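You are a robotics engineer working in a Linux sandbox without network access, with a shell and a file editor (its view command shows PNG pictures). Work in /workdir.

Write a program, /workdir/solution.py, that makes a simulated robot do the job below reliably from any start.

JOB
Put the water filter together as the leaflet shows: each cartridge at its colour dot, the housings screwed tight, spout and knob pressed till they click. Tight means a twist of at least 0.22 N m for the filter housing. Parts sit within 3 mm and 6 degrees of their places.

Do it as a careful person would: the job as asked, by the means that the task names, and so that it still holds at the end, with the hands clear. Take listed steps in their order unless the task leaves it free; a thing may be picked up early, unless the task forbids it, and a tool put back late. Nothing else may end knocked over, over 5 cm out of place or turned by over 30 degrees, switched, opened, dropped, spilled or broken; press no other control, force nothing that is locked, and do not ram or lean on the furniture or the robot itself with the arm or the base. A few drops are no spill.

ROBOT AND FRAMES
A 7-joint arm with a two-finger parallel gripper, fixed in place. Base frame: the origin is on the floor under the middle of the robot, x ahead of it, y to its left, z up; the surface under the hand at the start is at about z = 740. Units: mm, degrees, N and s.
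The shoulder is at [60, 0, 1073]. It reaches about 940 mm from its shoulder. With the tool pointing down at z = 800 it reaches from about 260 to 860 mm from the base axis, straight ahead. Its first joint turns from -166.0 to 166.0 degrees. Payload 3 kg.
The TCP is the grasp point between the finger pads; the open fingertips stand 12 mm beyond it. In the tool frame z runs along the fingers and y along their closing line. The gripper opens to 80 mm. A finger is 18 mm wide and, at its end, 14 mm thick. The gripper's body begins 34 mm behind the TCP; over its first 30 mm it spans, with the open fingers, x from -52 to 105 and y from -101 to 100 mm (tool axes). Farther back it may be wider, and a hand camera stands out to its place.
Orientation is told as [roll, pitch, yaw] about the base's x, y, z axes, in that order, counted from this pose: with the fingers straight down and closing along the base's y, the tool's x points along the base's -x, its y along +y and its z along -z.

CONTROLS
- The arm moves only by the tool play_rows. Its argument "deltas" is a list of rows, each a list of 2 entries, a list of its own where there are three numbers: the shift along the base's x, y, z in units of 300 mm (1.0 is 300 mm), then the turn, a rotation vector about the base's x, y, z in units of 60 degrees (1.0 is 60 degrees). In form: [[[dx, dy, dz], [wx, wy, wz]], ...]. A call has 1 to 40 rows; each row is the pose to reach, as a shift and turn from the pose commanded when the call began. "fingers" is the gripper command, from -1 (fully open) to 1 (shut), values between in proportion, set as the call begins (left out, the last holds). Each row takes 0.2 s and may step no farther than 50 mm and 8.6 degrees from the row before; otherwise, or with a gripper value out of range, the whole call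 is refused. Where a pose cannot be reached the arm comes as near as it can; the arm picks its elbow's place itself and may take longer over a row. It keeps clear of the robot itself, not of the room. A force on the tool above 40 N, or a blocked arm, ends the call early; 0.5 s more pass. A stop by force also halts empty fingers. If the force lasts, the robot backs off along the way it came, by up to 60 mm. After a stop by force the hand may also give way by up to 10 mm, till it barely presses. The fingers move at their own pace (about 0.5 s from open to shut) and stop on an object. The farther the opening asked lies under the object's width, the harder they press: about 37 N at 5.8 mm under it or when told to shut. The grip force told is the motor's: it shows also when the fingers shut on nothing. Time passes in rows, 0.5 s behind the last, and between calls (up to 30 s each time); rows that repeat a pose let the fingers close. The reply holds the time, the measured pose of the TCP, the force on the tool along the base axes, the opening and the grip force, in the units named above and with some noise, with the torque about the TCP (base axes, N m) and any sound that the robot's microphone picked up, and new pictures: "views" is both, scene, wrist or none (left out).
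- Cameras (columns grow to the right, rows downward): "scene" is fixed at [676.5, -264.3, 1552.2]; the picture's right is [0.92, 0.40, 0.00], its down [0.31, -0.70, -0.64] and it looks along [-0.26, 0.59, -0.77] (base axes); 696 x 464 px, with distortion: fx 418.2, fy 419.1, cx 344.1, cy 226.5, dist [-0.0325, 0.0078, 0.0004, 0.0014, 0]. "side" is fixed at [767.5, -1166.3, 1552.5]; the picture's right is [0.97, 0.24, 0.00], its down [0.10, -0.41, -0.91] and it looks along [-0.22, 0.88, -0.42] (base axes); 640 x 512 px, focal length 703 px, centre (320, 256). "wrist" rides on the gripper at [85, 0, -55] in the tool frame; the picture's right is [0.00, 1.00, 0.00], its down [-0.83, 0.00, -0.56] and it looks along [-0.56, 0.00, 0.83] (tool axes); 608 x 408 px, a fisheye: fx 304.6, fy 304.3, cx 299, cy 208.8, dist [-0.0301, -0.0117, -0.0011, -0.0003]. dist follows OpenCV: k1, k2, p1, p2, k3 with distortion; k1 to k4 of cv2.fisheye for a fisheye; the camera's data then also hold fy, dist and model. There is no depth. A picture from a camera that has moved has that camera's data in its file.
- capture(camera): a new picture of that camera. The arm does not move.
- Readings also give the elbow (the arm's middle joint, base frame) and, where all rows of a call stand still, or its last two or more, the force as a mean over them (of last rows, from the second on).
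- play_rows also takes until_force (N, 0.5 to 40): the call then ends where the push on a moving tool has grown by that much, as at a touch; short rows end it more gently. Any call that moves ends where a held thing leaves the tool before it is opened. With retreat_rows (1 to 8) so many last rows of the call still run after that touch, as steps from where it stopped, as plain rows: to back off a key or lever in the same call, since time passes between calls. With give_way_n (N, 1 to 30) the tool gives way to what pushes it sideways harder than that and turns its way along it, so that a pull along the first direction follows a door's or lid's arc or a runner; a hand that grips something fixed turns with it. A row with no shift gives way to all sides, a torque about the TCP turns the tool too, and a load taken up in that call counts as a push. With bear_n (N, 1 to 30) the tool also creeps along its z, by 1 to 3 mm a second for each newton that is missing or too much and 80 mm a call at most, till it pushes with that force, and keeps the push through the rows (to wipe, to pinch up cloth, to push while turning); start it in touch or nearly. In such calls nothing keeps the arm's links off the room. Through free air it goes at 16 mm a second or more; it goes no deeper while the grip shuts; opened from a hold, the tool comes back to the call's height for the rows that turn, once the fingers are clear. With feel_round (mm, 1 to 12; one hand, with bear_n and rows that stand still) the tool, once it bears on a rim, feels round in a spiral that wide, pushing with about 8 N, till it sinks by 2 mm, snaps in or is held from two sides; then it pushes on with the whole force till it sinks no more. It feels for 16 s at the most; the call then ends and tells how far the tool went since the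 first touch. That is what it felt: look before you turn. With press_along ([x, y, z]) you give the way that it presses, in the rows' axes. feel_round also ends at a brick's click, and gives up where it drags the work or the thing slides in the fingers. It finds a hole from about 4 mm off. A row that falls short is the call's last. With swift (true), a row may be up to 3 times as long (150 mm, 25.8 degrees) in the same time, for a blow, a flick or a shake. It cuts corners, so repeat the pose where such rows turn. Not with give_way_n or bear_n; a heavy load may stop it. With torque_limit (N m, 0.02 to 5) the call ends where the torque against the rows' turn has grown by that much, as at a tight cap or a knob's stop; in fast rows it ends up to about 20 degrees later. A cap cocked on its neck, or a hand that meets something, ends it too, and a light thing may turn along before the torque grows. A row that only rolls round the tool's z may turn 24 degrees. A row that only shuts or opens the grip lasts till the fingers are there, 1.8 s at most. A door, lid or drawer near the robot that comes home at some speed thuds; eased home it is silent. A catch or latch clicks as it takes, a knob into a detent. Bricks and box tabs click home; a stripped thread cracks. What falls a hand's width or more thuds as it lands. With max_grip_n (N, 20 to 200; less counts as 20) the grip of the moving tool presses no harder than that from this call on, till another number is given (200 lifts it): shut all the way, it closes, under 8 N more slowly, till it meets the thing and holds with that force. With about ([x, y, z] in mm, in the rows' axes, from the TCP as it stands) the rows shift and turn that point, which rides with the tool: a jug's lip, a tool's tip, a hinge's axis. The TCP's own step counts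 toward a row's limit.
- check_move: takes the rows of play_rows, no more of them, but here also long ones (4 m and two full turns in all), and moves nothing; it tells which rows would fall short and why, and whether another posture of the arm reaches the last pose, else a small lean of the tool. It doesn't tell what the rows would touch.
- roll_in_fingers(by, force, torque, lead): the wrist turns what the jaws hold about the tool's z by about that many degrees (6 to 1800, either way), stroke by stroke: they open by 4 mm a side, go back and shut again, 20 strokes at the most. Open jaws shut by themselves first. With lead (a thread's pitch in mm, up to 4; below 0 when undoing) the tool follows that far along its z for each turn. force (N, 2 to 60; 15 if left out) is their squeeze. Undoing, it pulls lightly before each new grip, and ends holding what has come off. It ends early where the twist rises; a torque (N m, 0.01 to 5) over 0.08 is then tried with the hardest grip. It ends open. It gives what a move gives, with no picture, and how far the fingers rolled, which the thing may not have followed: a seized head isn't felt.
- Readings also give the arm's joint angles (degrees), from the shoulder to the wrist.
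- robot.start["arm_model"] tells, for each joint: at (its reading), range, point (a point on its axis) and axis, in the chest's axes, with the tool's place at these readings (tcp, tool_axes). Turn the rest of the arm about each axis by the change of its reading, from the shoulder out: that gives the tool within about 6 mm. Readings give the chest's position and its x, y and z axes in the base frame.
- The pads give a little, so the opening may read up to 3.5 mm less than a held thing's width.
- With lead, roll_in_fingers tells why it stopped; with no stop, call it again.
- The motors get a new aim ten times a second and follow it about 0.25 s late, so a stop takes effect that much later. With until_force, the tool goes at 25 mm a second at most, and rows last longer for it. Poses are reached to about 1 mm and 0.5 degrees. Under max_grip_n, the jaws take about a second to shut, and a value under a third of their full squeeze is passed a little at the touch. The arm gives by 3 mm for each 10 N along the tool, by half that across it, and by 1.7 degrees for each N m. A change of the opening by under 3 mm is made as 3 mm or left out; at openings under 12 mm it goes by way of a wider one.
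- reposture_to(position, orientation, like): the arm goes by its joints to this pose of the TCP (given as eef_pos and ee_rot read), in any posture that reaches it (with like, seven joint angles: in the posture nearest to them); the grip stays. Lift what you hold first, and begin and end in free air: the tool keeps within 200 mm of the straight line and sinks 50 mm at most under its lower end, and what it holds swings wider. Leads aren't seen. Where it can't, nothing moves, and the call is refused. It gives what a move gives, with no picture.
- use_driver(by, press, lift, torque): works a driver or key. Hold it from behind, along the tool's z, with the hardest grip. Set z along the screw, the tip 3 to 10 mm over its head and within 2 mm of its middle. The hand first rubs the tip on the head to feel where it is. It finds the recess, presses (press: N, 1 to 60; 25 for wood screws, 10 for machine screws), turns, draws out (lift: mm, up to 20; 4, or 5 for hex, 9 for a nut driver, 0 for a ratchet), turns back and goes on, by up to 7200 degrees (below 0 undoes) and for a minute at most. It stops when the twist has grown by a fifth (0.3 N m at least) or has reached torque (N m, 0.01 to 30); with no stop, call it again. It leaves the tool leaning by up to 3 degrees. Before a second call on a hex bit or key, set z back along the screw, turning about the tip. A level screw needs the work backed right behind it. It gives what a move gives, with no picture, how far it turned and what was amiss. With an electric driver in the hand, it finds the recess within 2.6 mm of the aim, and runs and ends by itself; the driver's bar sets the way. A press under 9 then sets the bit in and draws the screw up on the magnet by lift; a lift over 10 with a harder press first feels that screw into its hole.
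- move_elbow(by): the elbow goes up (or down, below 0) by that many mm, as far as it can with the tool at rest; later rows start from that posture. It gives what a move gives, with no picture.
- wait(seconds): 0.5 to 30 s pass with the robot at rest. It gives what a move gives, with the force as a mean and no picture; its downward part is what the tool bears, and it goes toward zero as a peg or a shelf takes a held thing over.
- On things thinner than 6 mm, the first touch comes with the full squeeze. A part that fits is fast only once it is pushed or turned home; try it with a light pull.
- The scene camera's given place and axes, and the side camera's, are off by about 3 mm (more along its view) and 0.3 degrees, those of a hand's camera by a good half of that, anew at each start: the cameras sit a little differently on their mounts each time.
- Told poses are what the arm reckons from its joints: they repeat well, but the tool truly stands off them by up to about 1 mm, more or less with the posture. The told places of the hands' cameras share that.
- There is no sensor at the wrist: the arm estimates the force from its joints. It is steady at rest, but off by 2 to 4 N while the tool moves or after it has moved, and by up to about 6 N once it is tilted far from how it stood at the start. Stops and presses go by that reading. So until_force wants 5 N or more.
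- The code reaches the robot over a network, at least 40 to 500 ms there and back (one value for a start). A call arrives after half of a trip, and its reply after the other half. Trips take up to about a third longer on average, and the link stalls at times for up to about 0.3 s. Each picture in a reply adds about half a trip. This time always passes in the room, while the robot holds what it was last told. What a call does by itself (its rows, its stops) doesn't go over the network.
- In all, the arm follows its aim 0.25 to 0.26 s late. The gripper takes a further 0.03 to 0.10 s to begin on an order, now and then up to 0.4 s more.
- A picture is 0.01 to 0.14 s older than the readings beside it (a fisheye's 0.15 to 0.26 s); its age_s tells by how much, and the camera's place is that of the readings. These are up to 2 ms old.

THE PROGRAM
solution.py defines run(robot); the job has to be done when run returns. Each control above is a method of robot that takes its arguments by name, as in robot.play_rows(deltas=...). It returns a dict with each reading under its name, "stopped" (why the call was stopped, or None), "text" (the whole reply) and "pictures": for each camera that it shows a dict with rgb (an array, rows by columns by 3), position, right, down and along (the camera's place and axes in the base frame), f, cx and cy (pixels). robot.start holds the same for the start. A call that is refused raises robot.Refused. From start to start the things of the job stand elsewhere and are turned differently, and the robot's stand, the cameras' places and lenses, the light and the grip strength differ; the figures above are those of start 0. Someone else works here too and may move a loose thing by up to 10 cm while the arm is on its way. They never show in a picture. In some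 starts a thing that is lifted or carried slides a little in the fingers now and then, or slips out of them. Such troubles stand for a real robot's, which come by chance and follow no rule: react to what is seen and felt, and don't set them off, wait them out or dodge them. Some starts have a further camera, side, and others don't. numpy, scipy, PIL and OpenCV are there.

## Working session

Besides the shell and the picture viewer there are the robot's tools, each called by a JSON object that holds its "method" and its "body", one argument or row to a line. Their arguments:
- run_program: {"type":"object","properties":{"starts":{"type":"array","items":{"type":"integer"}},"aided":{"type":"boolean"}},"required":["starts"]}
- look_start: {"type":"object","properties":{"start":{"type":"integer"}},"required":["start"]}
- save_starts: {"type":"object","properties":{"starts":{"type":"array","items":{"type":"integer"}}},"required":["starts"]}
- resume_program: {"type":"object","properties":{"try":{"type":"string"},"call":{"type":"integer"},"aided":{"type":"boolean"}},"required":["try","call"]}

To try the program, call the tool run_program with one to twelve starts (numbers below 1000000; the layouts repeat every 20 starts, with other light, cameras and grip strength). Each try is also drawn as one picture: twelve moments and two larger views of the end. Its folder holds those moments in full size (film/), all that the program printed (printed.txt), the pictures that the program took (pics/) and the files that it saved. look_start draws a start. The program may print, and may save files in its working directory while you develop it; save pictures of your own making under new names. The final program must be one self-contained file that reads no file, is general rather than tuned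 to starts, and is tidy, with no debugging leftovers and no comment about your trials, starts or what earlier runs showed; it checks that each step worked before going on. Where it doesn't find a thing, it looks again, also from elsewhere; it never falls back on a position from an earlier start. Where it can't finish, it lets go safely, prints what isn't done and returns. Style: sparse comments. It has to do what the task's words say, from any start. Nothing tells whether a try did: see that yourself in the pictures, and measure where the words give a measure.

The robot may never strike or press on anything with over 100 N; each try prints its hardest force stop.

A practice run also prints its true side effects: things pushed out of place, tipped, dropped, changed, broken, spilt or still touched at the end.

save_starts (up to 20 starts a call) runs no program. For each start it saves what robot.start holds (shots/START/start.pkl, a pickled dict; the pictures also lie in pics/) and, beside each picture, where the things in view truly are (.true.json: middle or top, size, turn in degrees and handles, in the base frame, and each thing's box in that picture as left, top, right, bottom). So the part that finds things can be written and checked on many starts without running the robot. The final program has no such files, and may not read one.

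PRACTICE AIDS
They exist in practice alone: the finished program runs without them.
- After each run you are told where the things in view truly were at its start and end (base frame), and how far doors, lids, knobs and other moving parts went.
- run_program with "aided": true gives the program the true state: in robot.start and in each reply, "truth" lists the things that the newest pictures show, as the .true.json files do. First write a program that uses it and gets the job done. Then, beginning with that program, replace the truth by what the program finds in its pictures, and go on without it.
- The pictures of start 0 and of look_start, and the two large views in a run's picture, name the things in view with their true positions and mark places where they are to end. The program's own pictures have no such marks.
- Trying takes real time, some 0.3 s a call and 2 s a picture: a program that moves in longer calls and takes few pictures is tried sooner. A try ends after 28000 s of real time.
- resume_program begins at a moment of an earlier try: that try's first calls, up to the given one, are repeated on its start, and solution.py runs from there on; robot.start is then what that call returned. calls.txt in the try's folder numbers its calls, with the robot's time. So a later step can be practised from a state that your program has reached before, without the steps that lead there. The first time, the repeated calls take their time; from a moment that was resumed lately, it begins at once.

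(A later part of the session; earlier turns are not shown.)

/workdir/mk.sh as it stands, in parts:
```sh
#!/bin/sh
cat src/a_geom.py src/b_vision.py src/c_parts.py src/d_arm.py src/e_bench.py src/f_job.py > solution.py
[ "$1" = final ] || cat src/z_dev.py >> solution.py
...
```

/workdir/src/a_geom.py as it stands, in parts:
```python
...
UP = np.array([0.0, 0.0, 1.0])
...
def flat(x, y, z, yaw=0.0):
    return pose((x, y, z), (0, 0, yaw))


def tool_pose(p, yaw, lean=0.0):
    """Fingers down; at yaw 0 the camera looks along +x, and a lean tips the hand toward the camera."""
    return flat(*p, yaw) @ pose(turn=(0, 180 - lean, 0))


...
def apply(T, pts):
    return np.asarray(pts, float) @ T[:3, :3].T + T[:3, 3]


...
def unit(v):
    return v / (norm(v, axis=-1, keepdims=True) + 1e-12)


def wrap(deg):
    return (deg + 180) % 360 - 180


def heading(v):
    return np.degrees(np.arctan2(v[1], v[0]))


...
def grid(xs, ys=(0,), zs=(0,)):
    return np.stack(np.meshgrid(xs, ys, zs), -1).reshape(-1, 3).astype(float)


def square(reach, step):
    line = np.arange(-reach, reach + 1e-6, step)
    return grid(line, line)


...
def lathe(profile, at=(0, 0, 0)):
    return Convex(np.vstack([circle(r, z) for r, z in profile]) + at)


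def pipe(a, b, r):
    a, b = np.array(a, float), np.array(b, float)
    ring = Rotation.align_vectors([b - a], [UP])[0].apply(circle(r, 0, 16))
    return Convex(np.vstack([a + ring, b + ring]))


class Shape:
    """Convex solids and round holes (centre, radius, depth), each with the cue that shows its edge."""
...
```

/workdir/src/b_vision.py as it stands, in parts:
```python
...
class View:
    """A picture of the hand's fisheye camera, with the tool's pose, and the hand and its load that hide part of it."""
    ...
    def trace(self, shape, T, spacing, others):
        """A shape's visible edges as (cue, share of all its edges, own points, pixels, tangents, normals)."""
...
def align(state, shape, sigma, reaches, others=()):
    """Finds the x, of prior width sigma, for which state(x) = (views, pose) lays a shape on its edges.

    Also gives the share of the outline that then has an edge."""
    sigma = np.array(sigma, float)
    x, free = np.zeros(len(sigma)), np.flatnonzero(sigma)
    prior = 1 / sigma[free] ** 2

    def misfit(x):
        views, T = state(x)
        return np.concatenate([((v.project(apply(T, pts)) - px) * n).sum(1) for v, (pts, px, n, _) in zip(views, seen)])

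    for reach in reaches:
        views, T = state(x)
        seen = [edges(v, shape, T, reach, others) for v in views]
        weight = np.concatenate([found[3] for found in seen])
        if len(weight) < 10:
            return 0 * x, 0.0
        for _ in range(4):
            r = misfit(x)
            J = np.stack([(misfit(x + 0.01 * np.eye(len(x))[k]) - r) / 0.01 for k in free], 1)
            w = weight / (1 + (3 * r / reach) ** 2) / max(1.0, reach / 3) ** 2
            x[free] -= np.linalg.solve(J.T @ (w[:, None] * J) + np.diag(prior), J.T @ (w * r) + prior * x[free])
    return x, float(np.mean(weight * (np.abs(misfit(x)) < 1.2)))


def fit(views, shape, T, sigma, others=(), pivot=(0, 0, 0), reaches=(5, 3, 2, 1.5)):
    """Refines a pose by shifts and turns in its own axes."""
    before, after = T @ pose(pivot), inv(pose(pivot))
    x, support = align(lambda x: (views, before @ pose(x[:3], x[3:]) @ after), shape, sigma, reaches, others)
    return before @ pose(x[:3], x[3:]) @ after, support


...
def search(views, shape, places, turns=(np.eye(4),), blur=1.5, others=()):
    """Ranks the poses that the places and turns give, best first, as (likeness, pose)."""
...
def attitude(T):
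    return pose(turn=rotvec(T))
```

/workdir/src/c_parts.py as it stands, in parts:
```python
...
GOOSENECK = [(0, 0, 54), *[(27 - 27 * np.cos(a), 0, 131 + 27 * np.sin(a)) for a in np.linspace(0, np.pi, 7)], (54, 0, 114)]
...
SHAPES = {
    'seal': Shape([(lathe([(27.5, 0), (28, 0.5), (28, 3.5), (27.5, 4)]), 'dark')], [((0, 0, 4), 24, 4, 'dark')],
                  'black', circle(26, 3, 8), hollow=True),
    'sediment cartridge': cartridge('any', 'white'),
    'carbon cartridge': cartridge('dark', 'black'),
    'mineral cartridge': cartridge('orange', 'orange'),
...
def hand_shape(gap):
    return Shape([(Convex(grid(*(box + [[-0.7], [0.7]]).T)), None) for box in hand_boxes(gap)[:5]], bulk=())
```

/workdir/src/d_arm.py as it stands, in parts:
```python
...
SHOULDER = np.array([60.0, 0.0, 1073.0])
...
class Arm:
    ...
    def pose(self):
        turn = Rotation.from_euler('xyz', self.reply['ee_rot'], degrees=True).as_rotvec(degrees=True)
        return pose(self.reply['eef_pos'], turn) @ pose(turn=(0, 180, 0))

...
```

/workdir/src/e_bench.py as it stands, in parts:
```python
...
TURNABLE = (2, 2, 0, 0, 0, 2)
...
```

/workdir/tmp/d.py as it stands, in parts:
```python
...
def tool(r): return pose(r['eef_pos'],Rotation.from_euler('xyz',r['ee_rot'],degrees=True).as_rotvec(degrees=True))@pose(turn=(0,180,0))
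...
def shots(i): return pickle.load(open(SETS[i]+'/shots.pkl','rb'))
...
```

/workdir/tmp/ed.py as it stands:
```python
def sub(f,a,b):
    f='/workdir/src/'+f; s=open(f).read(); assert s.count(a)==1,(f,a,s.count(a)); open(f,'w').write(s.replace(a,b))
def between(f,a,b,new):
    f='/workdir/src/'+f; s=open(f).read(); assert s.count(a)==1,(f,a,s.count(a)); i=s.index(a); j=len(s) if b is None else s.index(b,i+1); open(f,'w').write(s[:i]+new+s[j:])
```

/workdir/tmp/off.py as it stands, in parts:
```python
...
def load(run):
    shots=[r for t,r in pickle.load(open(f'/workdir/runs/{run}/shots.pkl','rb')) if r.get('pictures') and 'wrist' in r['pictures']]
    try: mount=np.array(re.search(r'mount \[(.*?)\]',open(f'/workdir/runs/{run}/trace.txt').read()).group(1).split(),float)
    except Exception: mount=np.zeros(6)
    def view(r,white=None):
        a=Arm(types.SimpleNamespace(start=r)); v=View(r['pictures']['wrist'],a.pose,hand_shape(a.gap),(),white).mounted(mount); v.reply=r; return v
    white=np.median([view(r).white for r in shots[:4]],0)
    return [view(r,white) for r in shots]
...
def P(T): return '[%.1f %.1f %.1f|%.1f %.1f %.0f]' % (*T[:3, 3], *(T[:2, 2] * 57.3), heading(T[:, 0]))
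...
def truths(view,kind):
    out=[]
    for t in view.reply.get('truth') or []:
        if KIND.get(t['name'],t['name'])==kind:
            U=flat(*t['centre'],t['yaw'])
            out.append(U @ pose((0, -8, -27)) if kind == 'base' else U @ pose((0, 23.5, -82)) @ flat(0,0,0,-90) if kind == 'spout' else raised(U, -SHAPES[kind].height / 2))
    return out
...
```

View /workdir/tmp/a.jpg

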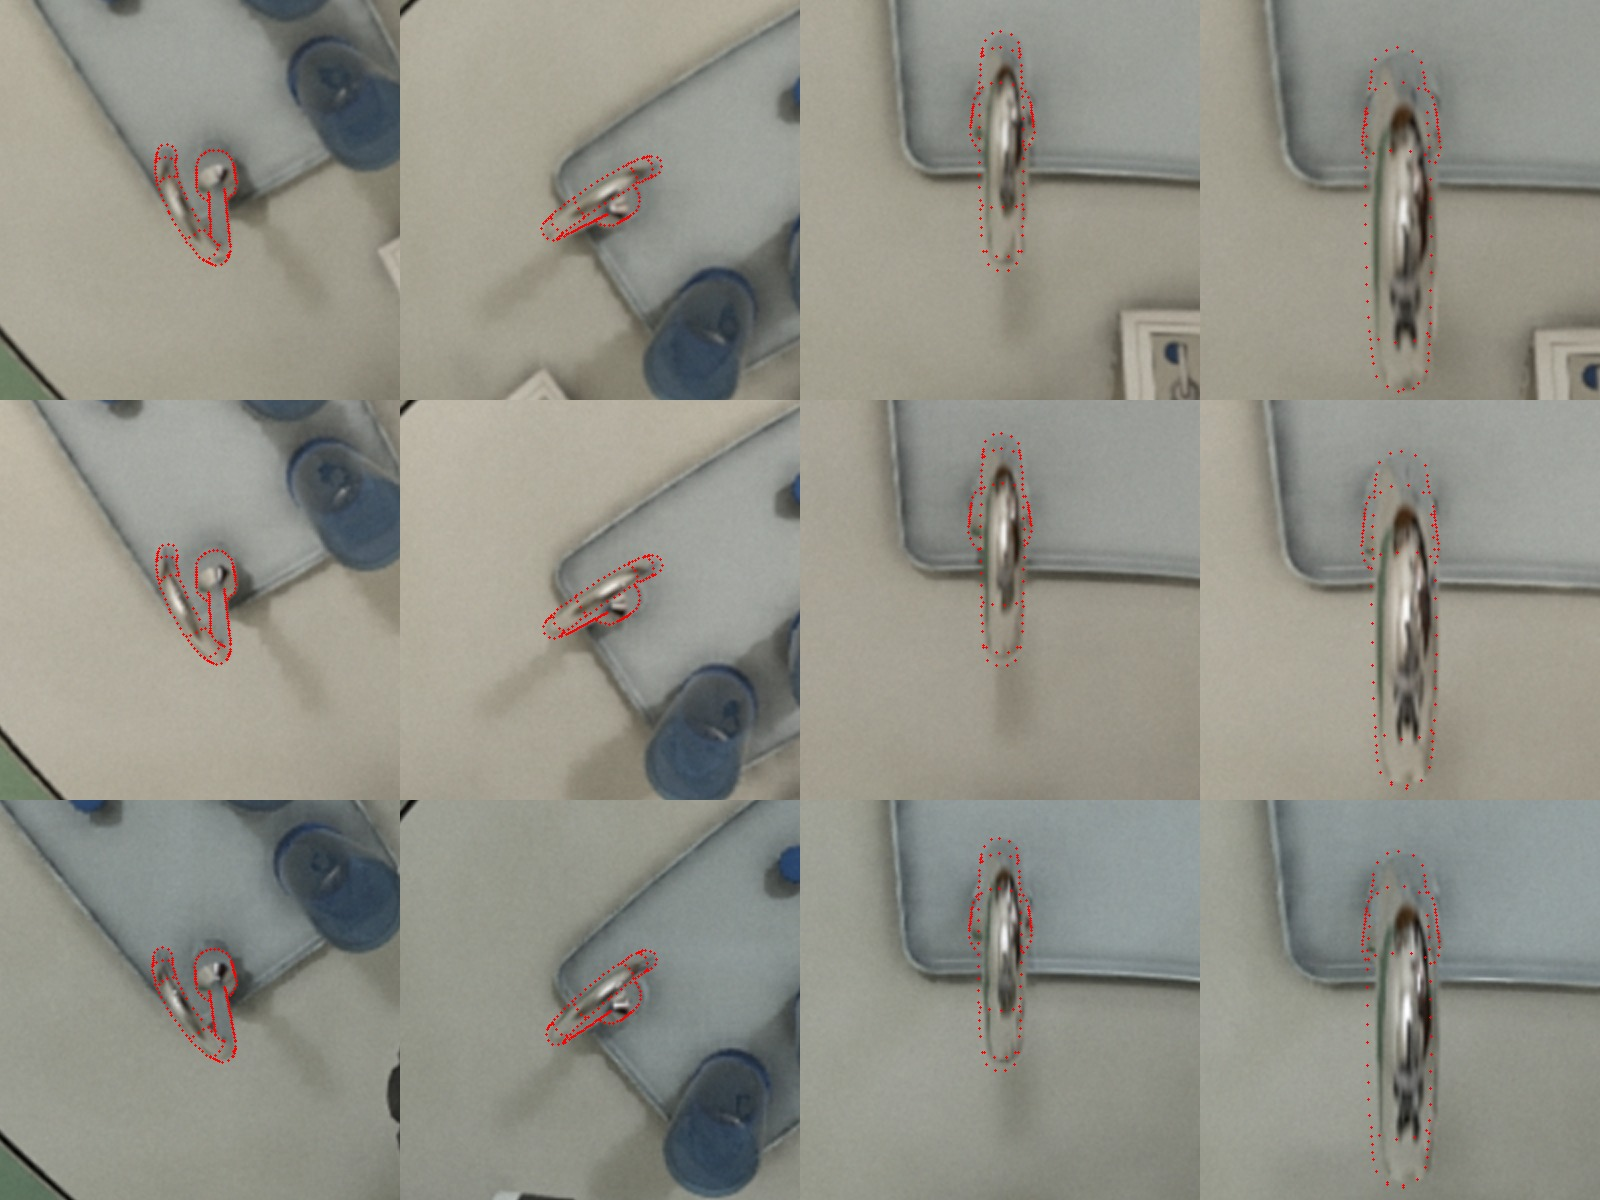

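```bash
cd /workdir/tmp; cat > s1.py <<'E'
from off import *
import glob
for f in sorted(glob.glob('/workdir/runs/026*')+glob.glob('/workdir/runs/027*')):
    run=f.split('/')[-1]; t=open(f+'/trace.txt').read().split('FOUND spout')[0]
    V=load(run)
    s=np.array(re.split('[ |]',re.findall(r'fit housing tray \[(.*?)\]',t)[-1]),float); T=flat(*s[:3],s[5])
    k=int(re.findall(r'LOOK (\d+)',t)[-1])
    U=truths(V[k],'spout')[0]; out=P(inv(T)@U)
    full=open(f+'/trace.txt').read()
    if '>> take spout' in full:
        ks=[int(x) for x in re.findall(r'LOOK (\d+)',full.split('>> take spout')[1])[:2]]
        for vs in ([V[ks[0]]],[V[ks[1]]],[V[j] for j in ks]):
            T2,sup=fit(vs,SHAPES['housing tray'],T,TURNABLE,[(SHAPES['spout'],U)]); out+=' %s %.2f'%((inv(T2)@U)[:2,3].round(1),sup)
    print(run,out)
E
python s1.py
```

```text
026_start0 [105.6 -51.6 6.0|0.0 0.0 179] [105.2 -51.7] 0.55 [105.2 -48.9] 0.52 [105.2 -48.9] 0.53
026_start1 [-104.2 48.5 6.0|0.0 0.0 0] [-102.7   48.5] 0.67 [-102.9   48.1] 0.63 [-102.8   48.3] 0.65
026_start2 [106.9 -46.8 6.0|0.0 0.0 180] [105.3 -47.9] 0.69 [105.  -48.2] 0.63 [105.2 -48.1] 0.66
026_start3 [-105.4 48.6 6.0|0.0 0.0 -0] [-105.    47.9] 0.51 [-105.3   47.4] 0.49 [-105.2   47.6] 0.50
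026_start4 [106.5 -49.1 6.0|0.0 0.0 180] [104.9 -49.3] 0.61 [105.3 -49.3] 0.58 [105.1 -49.3] 0.59
026_start5 [-105.6 52.5 6.0|0.0 0.0 -1] [-104.1   51. ] 0.53 [-104.6   49.8] 0.63 [-104.4   49.8] 0.64
027_start10 [-104.6 48.4 6.0|0.0 0.0 -0] [-103.5   48.6] 0.65 [-103.9   48.7] 0.60 [-103.7   48.7] 0.62
027_start12 [107.4 -52.7 6.0|0.0 0.0 179] [104.3 -52.8] 0.69 [104.3 -52.9] 0.65 [104.3 -52.9] 0.67
027_start13 [-102.1 51.5 6.0|0.0 0.0 -1] [-102.7   48.9] 0.56 [-103.    51.7] 0.55 [-103.    48.9] 0.53
027_start14 [93.1 -48.9 6.0|0.0 0.0 180] [ 94.6 -48.7] 0.23 [ 94.6 -48.7] 0.23 [ 94.7 -48.9] 0.24
027_start15 [-107.1 49.5 6.0|0.0 0.0 -0] [-105.2   49.9] 0.64 [-105.4   50.2] 0.60 [-105.3   50. ] 0.62
027_start16 [104.9 -52.5 6.0|0.0 0.0 179] [104.3 -49.6] 0.60 [104.2 -49.4] 0.56 [104.2 -49.5] 0.58
027_start18 [-105.4 48.6 6.0|0.0 0.0 0] [-103.1   49.2] 0.67 [-103.1   49.1] 0.61 [-103.1   49.2] 0.64
027_start19 [-103.8 51.1 6.0|0.0 0.0 -1] [-104.1   48.3] 0.58 [-104.3   48.4] 0.58 [-104.2   48.4] 0.58
027_start6 [-105.7 49.4 6.0|0.0 0.0 0]
027_start7 [104.6 -51.3 6.0|0.0 0.0 179] [103.8 -48.9] 0.67 [103.9 -49.2] 0.64 [103.9 -49.1] 0.66
027_start8 [105.7 -50.0 6.0|0.0 0.0 180] [103.9 -49.9] 0.64 [103.8 -50.1] 0.58 [103.8 -50. ] 0.61
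027_start9 [-105.9 48.2 6.0|0.0 0.0 -0] [-104.2   48.6] 0.66 [-104.1   48.5] 0.62 [-104.1   48.5] 0.64
```

```bash
cd /workdir/tmp; cat > s2.py <<'E'
from off import *
import glob
R={}
def spout(r,rb):
    return Shape([(lathe([(rb, 16), (rb, 46), (r, 54)]), 'any'),*[(pipe(a, b, r), 'any') for a, b in zip(GOOSENECK, GOOSENECK[1:])]])
M={'5':spout(5,13),'4.5':spout(4.5,12.5),'4':spout(4,12)}
for f in sorted(glob.glob('/workdir/runs/026*')+glob.glob('/workdir/runs/027*')):
    run=f.split('/')[-1]; full=open(f+'/trace.txt').read(); t=full.split('FOUND spout')[0]
    if '>> take spout' not in full: continue
    V=load(run)
    sc=[int(x) for x in re.findall(r'LOOK (\d+)',t)[-2:]]
    s=np.array(re.split('[ |]',re.findall(r'fit spout \[(.*?)\]',t)[-1]),float); T=flat(*s[:3],s[5])
    ks=[int(x) for x in re.findall(r'LOOK (\d+)',full.split('>> take spout')[1])[:2]]
    U=truths(V[ks[0]],'spout')[0]
    for m,shape in M.items():
      for name,idx in dict(close=ks[1:],both=ks,scan=sc,all=sc+ks).items():
        vs=[V[j] for j in idx]
        score,W=search(vs,shape,T[:3,3]+square(6,1),[attitude(T)],2)[0]
        W,sup=fit(vs,shape,W,TURNABLE); e=inv(U)@W
        R.setdefault((m,name),[]).append([e[0,3],e[1,3],heading(e[:,0]),score,sup])
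for k,v in R.items(): v=np.array(v); print(k,'mean',v.mean(0).round(2),'sd',v.std(0).round(2),'max',abs(v).max(0).round(1)[:3])
E
python s2.py
```

```text
('5', 'close') mean [-1.32 -0.18 -0.44  0.47  0.53] sd [1.36 0.66 0.99 0.05 0.07] max [4.1 1.4 3.7]
('5', 'both') mean [-1.01 -0.2  -0.25  0.43  0.57] sd [1.75 0.64 0.76 0.04 0.08] max [7.4 1.2 2.8]
('5', 'scan') mean [-0.99  0.4   0.02  0.41  0.64] sd [1.   0.81 0.43 0.02 0.06] max [2.9 1.5 0.8]
('5', 'all') mean [-1.11 -0.02 -0.35  0.4   0.58] sd [0.81 0.66 0.4  0.02 0.05] max [3.2 1.2 1.2]
('4.5', 'close') mean [-2.27  0.15 -0.11  0.46  0.49] sd [2.93 1.49 1.43 0.05 0.08] max [6.5 5.3 4.4]
('4.5', 'both') mean [-1.38  0.03 -0.15  0.43  0.58] sd [2.15 0.72 0.69 0.04 0.07] max [6.5 1.5 1.6]
('4.5', 'scan') mean [-1.2   0.15 -0.11  0.43  0.67] sd [0.94 0.81 0.62 0.03 0.05] max [2.8 1.3 1.2]
('4.5', 'all') mean [-1.07  0.04 -0.18  0.41  0.62] sd [0.8  0.61 0.68 0.03 0.07] max [2.7 1.  1.4]
('4', 'close') mean [-2.56  0.05 -0.37  0.51  0.49] sd [3.19 0.97 1.01 0.04 0.07] max [10.   2.7  2.3]
('4', 'both') mean [-0.14  0.28 -0.33  0.48  0.55] sd [1.64 0.93 0.75 0.03 0.05] max [3.9 2.1 1.5]
('4', 'scan') mean [-1.14 -0.43 -0.14  0.42  0.66] sd [0.9  0.83 0.46 0.03 0.04] max [2.6 1.7 0.9]
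('4', 'all') mean [-1.15 -0.12 -0.06  0.44  0.58] sd [1.   0.97 0.75 0.03 0.05] max [2.9 1.8 1.6]
```

```bash
cd /workdir/tmp; python - <<'E'
import pickle,glob,numpy as np
f=glob.glob('/workdir/shots/0/start.pkl')[0]
s=pickle.load(open(f,'rb')); m=s['arm_model']
for k,v in (m.items() if isinstance(m,dict) else enumerate(m)):
    if isinstance(v,list) and isinstance(v[0],dict):
        for j in v: print(j)
    else: print(k,v)
E
```

```text
at [63.18, -17.5, 0.33, 140.24, 0.12, 57.28, 63.45]
range [[-164.0, 164.0], [-99.0, 99.0], [-164.0, 164.0], [6.0, 174.0], [-164.0, 164.0], [-33.0, 179.0], [-209.0, 119.0]]
point [[60.0, 0.0, 0.0], [60.0, 0.0, 0.0], [17.1, -84.8, 301.4], [52.2, -14.4, 326.2], [216.5, 314.5, 187.9], [216.5, 314.5, 187.9], [255.9, 393.1, 80.8]]
axis [[0.0, 0.0, 1.0], [-0.8924, 0.4513, 0.0], [-0.1357, -0.2683, 0.9537], [-0.8948, 0.4464, -0.0017], [0.3763, 0.7522, -0.5409], [-0.8943, 0.4474, 0.0001], [-0.0002, -0.0004, -1.0]]
slides [False, False, False, False, False, False, False]
tcp [255.8, 393.1, -19.2]
tool_axes [[-1.0, 0.0005, 0.0002], [0.0005, 1.0, -0.0004], [-0.0002, -0.0004, -1.0]]
```

```bash
cd /workdir/tmp; cp -r ../src ../src_027; python - <<'E'
from ed import *
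sub('b_vision.py',"""    Also gives the share of the outline that then has an edge.\"\"\"""","""    Also gives the share of the outline that then has an edge, with all directions counting alike.\"\"\"""")
sub('b_vision.py',"""    return x, float(np.mean(weight * (np.abs(misfit(x)) < 1.2)))
""","""    sector = np.concatenate([np.round(heading(found[2].T) / 45).astype(int) % 8 for found in seen])
    return x, float(np.average(weight * (np.abs(misfit(x)) < 1.2), weights=1 / (4 + np.bincount(sector)[sector])))
""")
E
cat > b1.py <<'E'
from off import *
import time,collections
C=pickle.load(open('inhand.pkl','rb'))
def mkview(c):
    v=View(c['pic'],c['tool'],hand_shape(c['gap']),(),c['white']); v.eye,v.axes=c['eye'],c['axes']; return v
def centre(kind,T): return apply(T,(23.5,0,82) if kind=='spout' else (0,0,SHAPES[kind].height/2))
def sig(kind): return (1.5, 1, 1.5, 0.5, 1, 0.5 * (kind == 'spout'))
if __name__=='__main__':
    D=collections.defaultdict(list)
    for c in C:
        v=mkview(c); k=c['kind']; T0=v.tool@c['held']
        T,s=fit([v],SHAPES[k],T0,sig(k),pivot=inv(c['held'])[:3,3])
        if c['truth'] is None: continue
        e=(centre(k,T)-c['truth']['centre'])@v.tool[:3,:3]; e0=(centre(k,T0)-c['truth']['centre'])@v.tool[:3,:3]
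        D[k].append([*e,*e0,s])
        if s<.55 or abs(e).max()>2.6: print(c['run'],c['look'],k,'%.2f'%s,e.round(1),e0.round(1))
    for k,v in D.items(): v=np.array(v); print(k,len(v),'med',np.median(v,0).round(2),'mad',(1.48*np.median(abs(v-np.median(v,0)),0)).round(2))
E
time python b1.py
```

```text
026_start0 101 spout 0.52 [-0.1  0.3  1.1] [-0.4  0.8  0.7]
026_start0 102 spout 0.54 [-0.4 -0.4 -0.2] [-0.8 -0.  -0. ]
026_start2 47 cap 0.94 [ 2.8 -1.3  0.2] [ 2.4 -0.6  0.3]
026_start2 56 cap 0.91 [ 2.7 -1.9  0.5] [ 2.1 -1.2  0.3]
026_start2 57 cap 0.96 [ 2.8 -1.5  0.1] [ 2.3 -0.7  0. ]
026_start3 87 trim ring 0.55 [-0.1  1.5 -0.1] [ 1.4  1.  -0.2]
026_start4 112 spout 0.48 [-3.7  0.8  2.7] [-3.3  1.4  0.8]
026_start4 113 spout 0.48 [-4.6 -0.4  2.8] [-3.5  0.2  1.1]
027_start10 92 spout 0.43 [ 0.6  0.9 -1.3] [ 0.5  1.1 -0.5]
027_start10 93 spout 0.47 [0.2 1.1 0.2] [0.3 1.6 0.4]
027_start12 64 cap 0.97 [ 2.9  0.1 -1. ] [ 1.6  0.  -4.2]
027_start12 86 housing 0.35 [-6.8 -2.   3.7] [-6.9 -2.4  4.9]
027_start12 87 housing 0.32 [-6.3 -1.3  2.8] [-6.6 -1.6  4.7]
027_start13 103 trim ring 0.21 [-0.6 -1.  -1.2] [-1.2 -0.6 -1. ]
027_start13 113 trim ring 0.53 [ 0.7 -0.2  0.4] [ 0.1 -0.6  0.5]
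027_start13 118 spout 0.53 [-1.2  0.6  2. ] [ 0.1  1.1 -0.1]
027_start15 43 seal 0.10 [-1.2 -0.4  9.1] [-0.7 -0.1 10. ]
027_start15 52 seal 0.08 [-0.5 -0.2  8.4] [-0.5 -0.4  8.2]
027_start15 53 seal 0.09 [-0.1  0.1  9.1] [ 0.1 -0.3  8. ]
027_start15 72 cap 0.94 [ 2.9  0.4 -0.2] [ 1.7 -0.5 -0.1]
027_start16 96 spout 0.39 [-5.6  0.9  2.2] [-4.6  1.3  1.7]
027_start16 97 spout 0.39 [-5.5  0.8  2.2] [-4.4  1.3  1.4]
027_start18 49 carbon cartridge 0.35 [ -0.5  -0.  -24.1] [ -0.3  -1.1 -24.9]
027_start18 50 carbon cartridge 0.43 [ -0.7  -0.  -24.4] [ -0.4  -0.9 -24.7]
027_start8 42 mineral cartridge 0.35 [-0.5  1.2 -8.6] [ 0.1  0.7 -8.8]
027_start8 43 mineral cartridge 0.35 [-0.1  0.7 -5.8] [ 0.4  0.3 -9.2]
027_start9 16 seal 0.21 [ 0.5  0.3 -2.6] [ 0.1  0.8 -3.3]
027_start9 17 seal 0.33 [-0.5 -0.8 -1.1] [-0.1  0.9 -2.8]
seal 109 med [ 0.65  0.13 -0.48  0.04  0.42  0.17  0.79] mad [0.76 0.54 0.41 0.6  0.98 0.57 0.08]
sediment cartridge 34 med [ 0.19  0.09  0.45 -0.04  0.15  0.15  0.68] mad [0.79 0.73 0.8  0.94 0.73 0.44 0.05]
carbon cartridge 36 med [-0.21 -0.18  0.23 -0.04 -0.1  -0.    0.72] mad [0.83 0.68 0.61 0.66 0.65 0.37 0.06]
mineral cartridge 34 med [-0.32 -0.28  0.39  0.11  0.08  0.1   0.79] mad [0.82 0.87 0.8  0.53 0.61 0.3  0.07]
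cap 102 med [ 1.32  0.06 -0.69  0.85  0.01 -0.49  0.96] mad [0.82 0.81 0.36 0.81 0.48 0.42 0.03]
housing 56 med [-0.1  -0.01 -0.11 -0.39  0.03 -0.05  0.75] mad [0.93 0.84 0.91 1.01 0.55 0.45 0.07]
knob 34 med [-0.1   0.35  0.44  0.09 -0.14  0.1   0.85] mad [0.86 0.69 0.3  0.59 0.31 0.37 0.09]
trim ring 35 med [ 0.12 -0.01 -0.09  0.35 -0.   -0.17  0.69] mad [0.73 0.67 0.42 0.79 0.32 0.3  0.1 ]
spout 34 med [-0.42  0.42  0.27 -0.56  0.61  0.34  0.59] mad [0.98 0.79 0.81 1.04 0.74 0.59 0.09]
real	0m13.671s
user	0m13.343s
sys	0m0.420s
```

```bash
cd /workdir/tmp; cat > b2.py <<'E'
from b1 import *
def measure(view,kind,held):
    shape,pivot=SHAPES[kind],inv(held)[:3,3]
    sigma=(1.5,1,1.5,0.5,1,0.5*(kind=='spout'))
    T,support=fit([view],shape,view.tool@held,sigma,pivot=pivot)
    s0=support
    if support<0.6:
        turns=[attitude(view.tool)@pose(turn=(cant,swing,0))@held for swing in range(-21,22,3) for cant in range(-15,16,5)]
        places=apply(view.tool,grid(np.arange(-9,9.1,1.5),(0,),np.arange(-12,30.1,1.5)))
        fits=[fit([view],shape,U,(2,1,3,2,2,sigma[5]),pivot=pivot) for _,U in search([view],shape,places,turns,3)[:6]]
        U,other=max(fits,key=lambda f:f[1])
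        if other>max(0.55,support+0.2): T,support=U,other
        return T,support,s0,other
    return T,support,s0,0
if __name__=='__main__':
  for c in C:
    v=mkview(c); k=c['kind']; t=time.time()
    T,s,s0,o=measure(v,k,c['held'])
    if c['truth'] is None: continue
    e=(centre(k,T)-c['truth']['centre'])@v.tool[:3,:3]
    if s0<.6: print(c['run'],c['look'],k,'%.2f %.2f'%(s0,o),'*'*(s!=s0),e.round(1),'tilt %.1f/%d'%(np.degrees(np.arccos(T[2,2])),c['truth']['tilt']),'%.1fs'%(time.time()-t))
E
time python b2.py
```

```text
026_start0 93 trim ring 0.60 0.36  [0.4 0.4 0.2] tilt 0.3/0 0.8s
026_start0 101 spout 0.52 0.48  [-0.1  0.3  1.1] tilt 1.5/1 1.3s
026_start0 102 spout 0.54 0.49  [-0.4 -0.4 -0.2] tilt 0.5/2 1.3s
026_start2 32 sediment cartridge 0.59 0.62  [ 1.8 -1.4  1. ] tilt 0.4/0 0.7s
026_start3 87 trim ring 0.55 0.31  [-0.1  1.5 -0.1] tilt 0.1/0 0.8s
026_start3 96 spout 0.58 0.56  [ 0.4 -0.2  0.5] tilt 0.2/0 1.2s
026_start4 112 spout 0.48 0.55  [-3.7  0.8  2.7] tilt 0.5/0 1.2s
026_start4 113 spout 0.48 0.53  [-4.6 -0.4  2.8] tilt 1.6/1 1.2s
026_start5 95 spout 0.60 0.61  [0.9 0.8 0.3] tilt 0.1/0 1.3s
026_start5 96 spout 0.58 0.62  [0.3 1.1 0.6] tilt 0.2/0 1.3s
027_start10 31 sediment cartridge 0.57 0.65  [ 0.2  0.  -0.8] tilt 0.3/0 0.7s
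027_start10 92 spout 0.43 0.51  [ 0.6  0.9 -1.3] tilt 0.3/0 1.3s
027_start10 93 spout 0.47 0.47  [0.2 1.1 0.2] tilt 0.5/0 1.3s
027_start12 86 housing 0.35 0.47  [-6.8 -2.   3.7] tilt 0.6/7 0.7s
027_start12 87 housing 0.32 0.68 * [-3.2 -0.3  7.8] tilt 8.3/6 0.7s
027_start13 91 housing 0.59 0.52  [ 0.2 -0.  -0.3] tilt 0.4/0 0.6s
027_start13 103 trim ring 0.21 0.29  [-0.6 -1.  -1.2] tilt 0.2/0 0.8s
027_start13 113 trim ring 0.53 0.29  [ 0.7 -0.2  0.4] tilt 0.2/0 0.8s
027_start13 114 trim ring 0.57 0.31  [ 0.3 -0.1  0.6] tilt 0.1/0 0.8s
027_start13 118 spout 0.53 0.50  [-1.2  0.6  2. ] tilt 0.4/0 1.2s
027_start13 119 spout 0.57 0.60  [-1.1  0.2  1.3] tilt 0.3/1 1.3s
027_start14 17 seal 0.58 0.62  [ 0.3 -1.3 -0.5] tilt 0.6/1 1.0s
027_start14 94 spout 0.60 0.60  [-0.5 -0.8 -0. ] tilt 0.7/0 1.3s
027_start15 43 seal 0.10 0.70 * [0.7 0.4 0.2] tilt 6.2/5 1.0s
027_start15 52 seal 0.08 0.74 * [ 3.   1.9 -1.6] tilt 2.2/1 0.9s
027_start15 53 seal 0.09 0.69 * [ 2.4  1.2 -0.3] tilt 2.2/2 1.0s
027_start15 119 spout 0.57 0.66  [-1.   0.9 -0.9] tilt 1.2/1 1.3s
027_start16 96 spout 0.39 0.57  [-5.6  0.9  2.2] tilt 0.2/0 1.2s
027_start16 97 spout 0.39 0.53  [-5.5  0.8  2.2] tilt 0.6/0 1.2s
027_start18 49 carbon cartridge 0.35 0.81 * [-0.4  0.1  0.2] tilt 0.9/1 0.6s
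027_start18 50 carbon cartridge 0.43 0.68 * [-0.7  0.1  0.1] tilt 0.5/0 0.6s
027_start18 117 spout 0.59 0.58  [-0.6  0.5 -0. ] tilt 0.1/0 1.1s
027_start19 92 spout 0.59 0.65  [-0.2 -0.1  0.3] tilt 0.4/0 1.1s
027_start7 92 spout 0.55 0.59  [ 0.4  0.5 -0.1] tilt 0.1/0 1.1s
027_start8 42 mineral cartridge 0.35 0.83 * [-0.5  1.1 -0. ] tilt 1.0/1 0.7s
027_start8 43 mineral cartridge 0.35 0.87 * [-0.2  0.6 -0.1] tilt 0.2/1 0.6s
027_start9 16 seal 0.21 0.89 * [-0.6 -1.  -0.3] tilt 0.7/0 0.8s
027_start9 17 seal 0.33 0.83 * [-1.2 -1.   0. ] tilt 0.1/0 0.9s
027_start9 92 spout 0.59 0.57  [-0.5 -0.2  1. ] tilt 0.2/0 1.2s
real	0m51.275s
user	0m51.039s
sys	0m0.346s
```

```bash
cd /workdir/tmp; cat > ik.py <<'E'
from off import *
def wrist(T):
    x,z=T[:3,0],T[:3,2]; flange=T[:3,3]-207*z-SHOULDER; n=unit(flange*(1,1,0))
    for _ in range(30):
        w=flange-88*n; d=norm(w)
        pitch=np.arcsin(w[2]/d)-np.arccos(np.clip((393**2+d*d-327**2)/(2*393*d),-1,1))-np.radians(12)
        f=np.cos(pitch)*unit(w*(1,1,0))+np.sin(pitch)*UP
        n=unit(n+unit(f-(f@z)*z))
    side=unit(np.cross(UP,w)); q5=np.degrees(np.arctan2(np.cross(side,unit(np.cross(z,n))*-1)@f, side@unit(np.cross(z,n))*-1))
    return d,wrap(q5+90)%180-90,np.degrees(np.arccos(f@z)),wrap(np.degrees(np.arctan2(np.cross(-n,x)@z,-n@x))+45)-45
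for lean,z,rolls in ((-45,762,(-130,-110,-90,-60,0,45,70,90,110)),(45,825,(-200,-180,-150,-120,-90,-70,-50,90))):
  for r in (280,350,450,600,700):
    print(lean,r,' '.join('%d:(%d|%d %d %d)'%(roll,*wrist(tool_pose((60+r,0,z),-roll,lean))) for roll in rolls))
E
python ik.py
python - <<'E'
import pickle,glob,numpy as np
for f in sorted(glob.glob('/workdir/runs/027*/shots.pkl'))[:4]:
    q=np.array([r['joint angles'] for _,r in pickle.load(open(f,'rb'))]); print(q.min(0),q.max(0))
E
```

```text
-45 280 -130:(258|65 45 1) -110:(279|88 44 -1) -90:(302|-69 46 -5) -60:(338|-40 50 -7) 0:(378|0 57 0) 45:(354|29 53 6) 70:(326|49 49 7) 90:(302|69 46 5) 110:(279|-88 44 1)
-45 350 -130:(311|66 42 -6) -110:(332|-89 44 -10) -90:(357|-66 48 -12) -60:(399|-39 55 -12) 0:(446|0 64 0) 45:(418|28 58 10) 70:(385|47 52 13) 90:(357|66 48 12) 110:(332|89 44 10)
-45 450 -130:(391|70 39 -17) -110:(410|-84 44 -21) -90:(438|-62 51 -22) -60:(488|-36 62 -19) 0:(543|0 75 0) 45:(510|26 67 16) 70:(471|44 58 21) 90:(438|62 51 22) 110:(410|84 44 21)
-45 600 -130:(512|83 35 -36) -110:(532|-73 46 -39) -90:(566|-55 57 -38) -60:(625|-34 76 -31) 0:(691|0 99 0) 45:(652|25 84 25) 70:(606|40 70 34) 90:(566|55 57 38) 110:(532|73 46 39)
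-45 700 -130:(591|-84 34 -52) -110:(615|-65 49 -52) -90:(653|-50 65 -49) -60:(717|-33 95 -44) 0:(790|0 115 0) 45:(747|26 106 35) 70:(696|38 83 45) 90:(653|50 65 49) 110:(615|65 49 52)
45 280 -200:(360|-10 64 -185) -180:(366|0 65 -180) -150:(353|16 63 -172) -120:(318|35 58 -165) -90:(272|59 50 -163) -70:(241|80 45 -163) -50:(217|-74 41 -165) 90:(272|-59 50 -196)
45 350 -200:(429|-11 70 -186) -180:(435|0 71 -180) -150:(421|16 68 -169) -120:(383|35 61 -162) -90:(332|59 51 -158) -70:(301|80 45 -158) -50:(279|-74 39 -160) 90:(332|-59 51 -201)
45 450 -200:(528|-11 79 -189) -180:(535|0 81 -180) -150:(519|16 77 -166) -120:(475|34 67 -156) -90:(419|57 54 -150) -70:(386|77 45 -149) -50:(365|-78 37 -152) 90:(419|-57 54 -209)
45 600 -200:(676|-11 100 -193) -180:(685|0 103 -180) -150:(666|16 96 -160) -120:(616|33 79 -146) -90:(552|52 60 -137) -70:(515|69 47 -135) -50:(491|-89 35 -135) 90:(552|-52 60 -222)
45 700 -200:(775|-12 118 -197) -180:(785|0 120 -180) -150:(764|18 115 -154) -120:(710|33 96 -135) -90:(642|48 67 -127) -70:(601|62 51 -123) -50:(574|79 35 -121) 90:(642|-48 67 127)
[  -9.3    0.5  -31.8   53.   -43.2   14.8 -151.5] [ 57.1  63.3  61.1 133.2   6.1 107.3  86. ]
[-142.3  -54.4  -21.6   63.2  -46.9   18.3 -189.8] [ 40.4  47.4 137.  149.7  66.3 103.1  70.4]
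[ -75.1  -30.7  -29.9   81.1  -42.3    9.3 -168.4] [ 34.1  36.9  74.3 162.1  36.9  94.3  87.9]
[  -2.8    1.1  -32.8   55.6  -44.2   17.1 -149.9] [ 57.5  60.1  57.5 132.3   6.  105.7  84.2]
```

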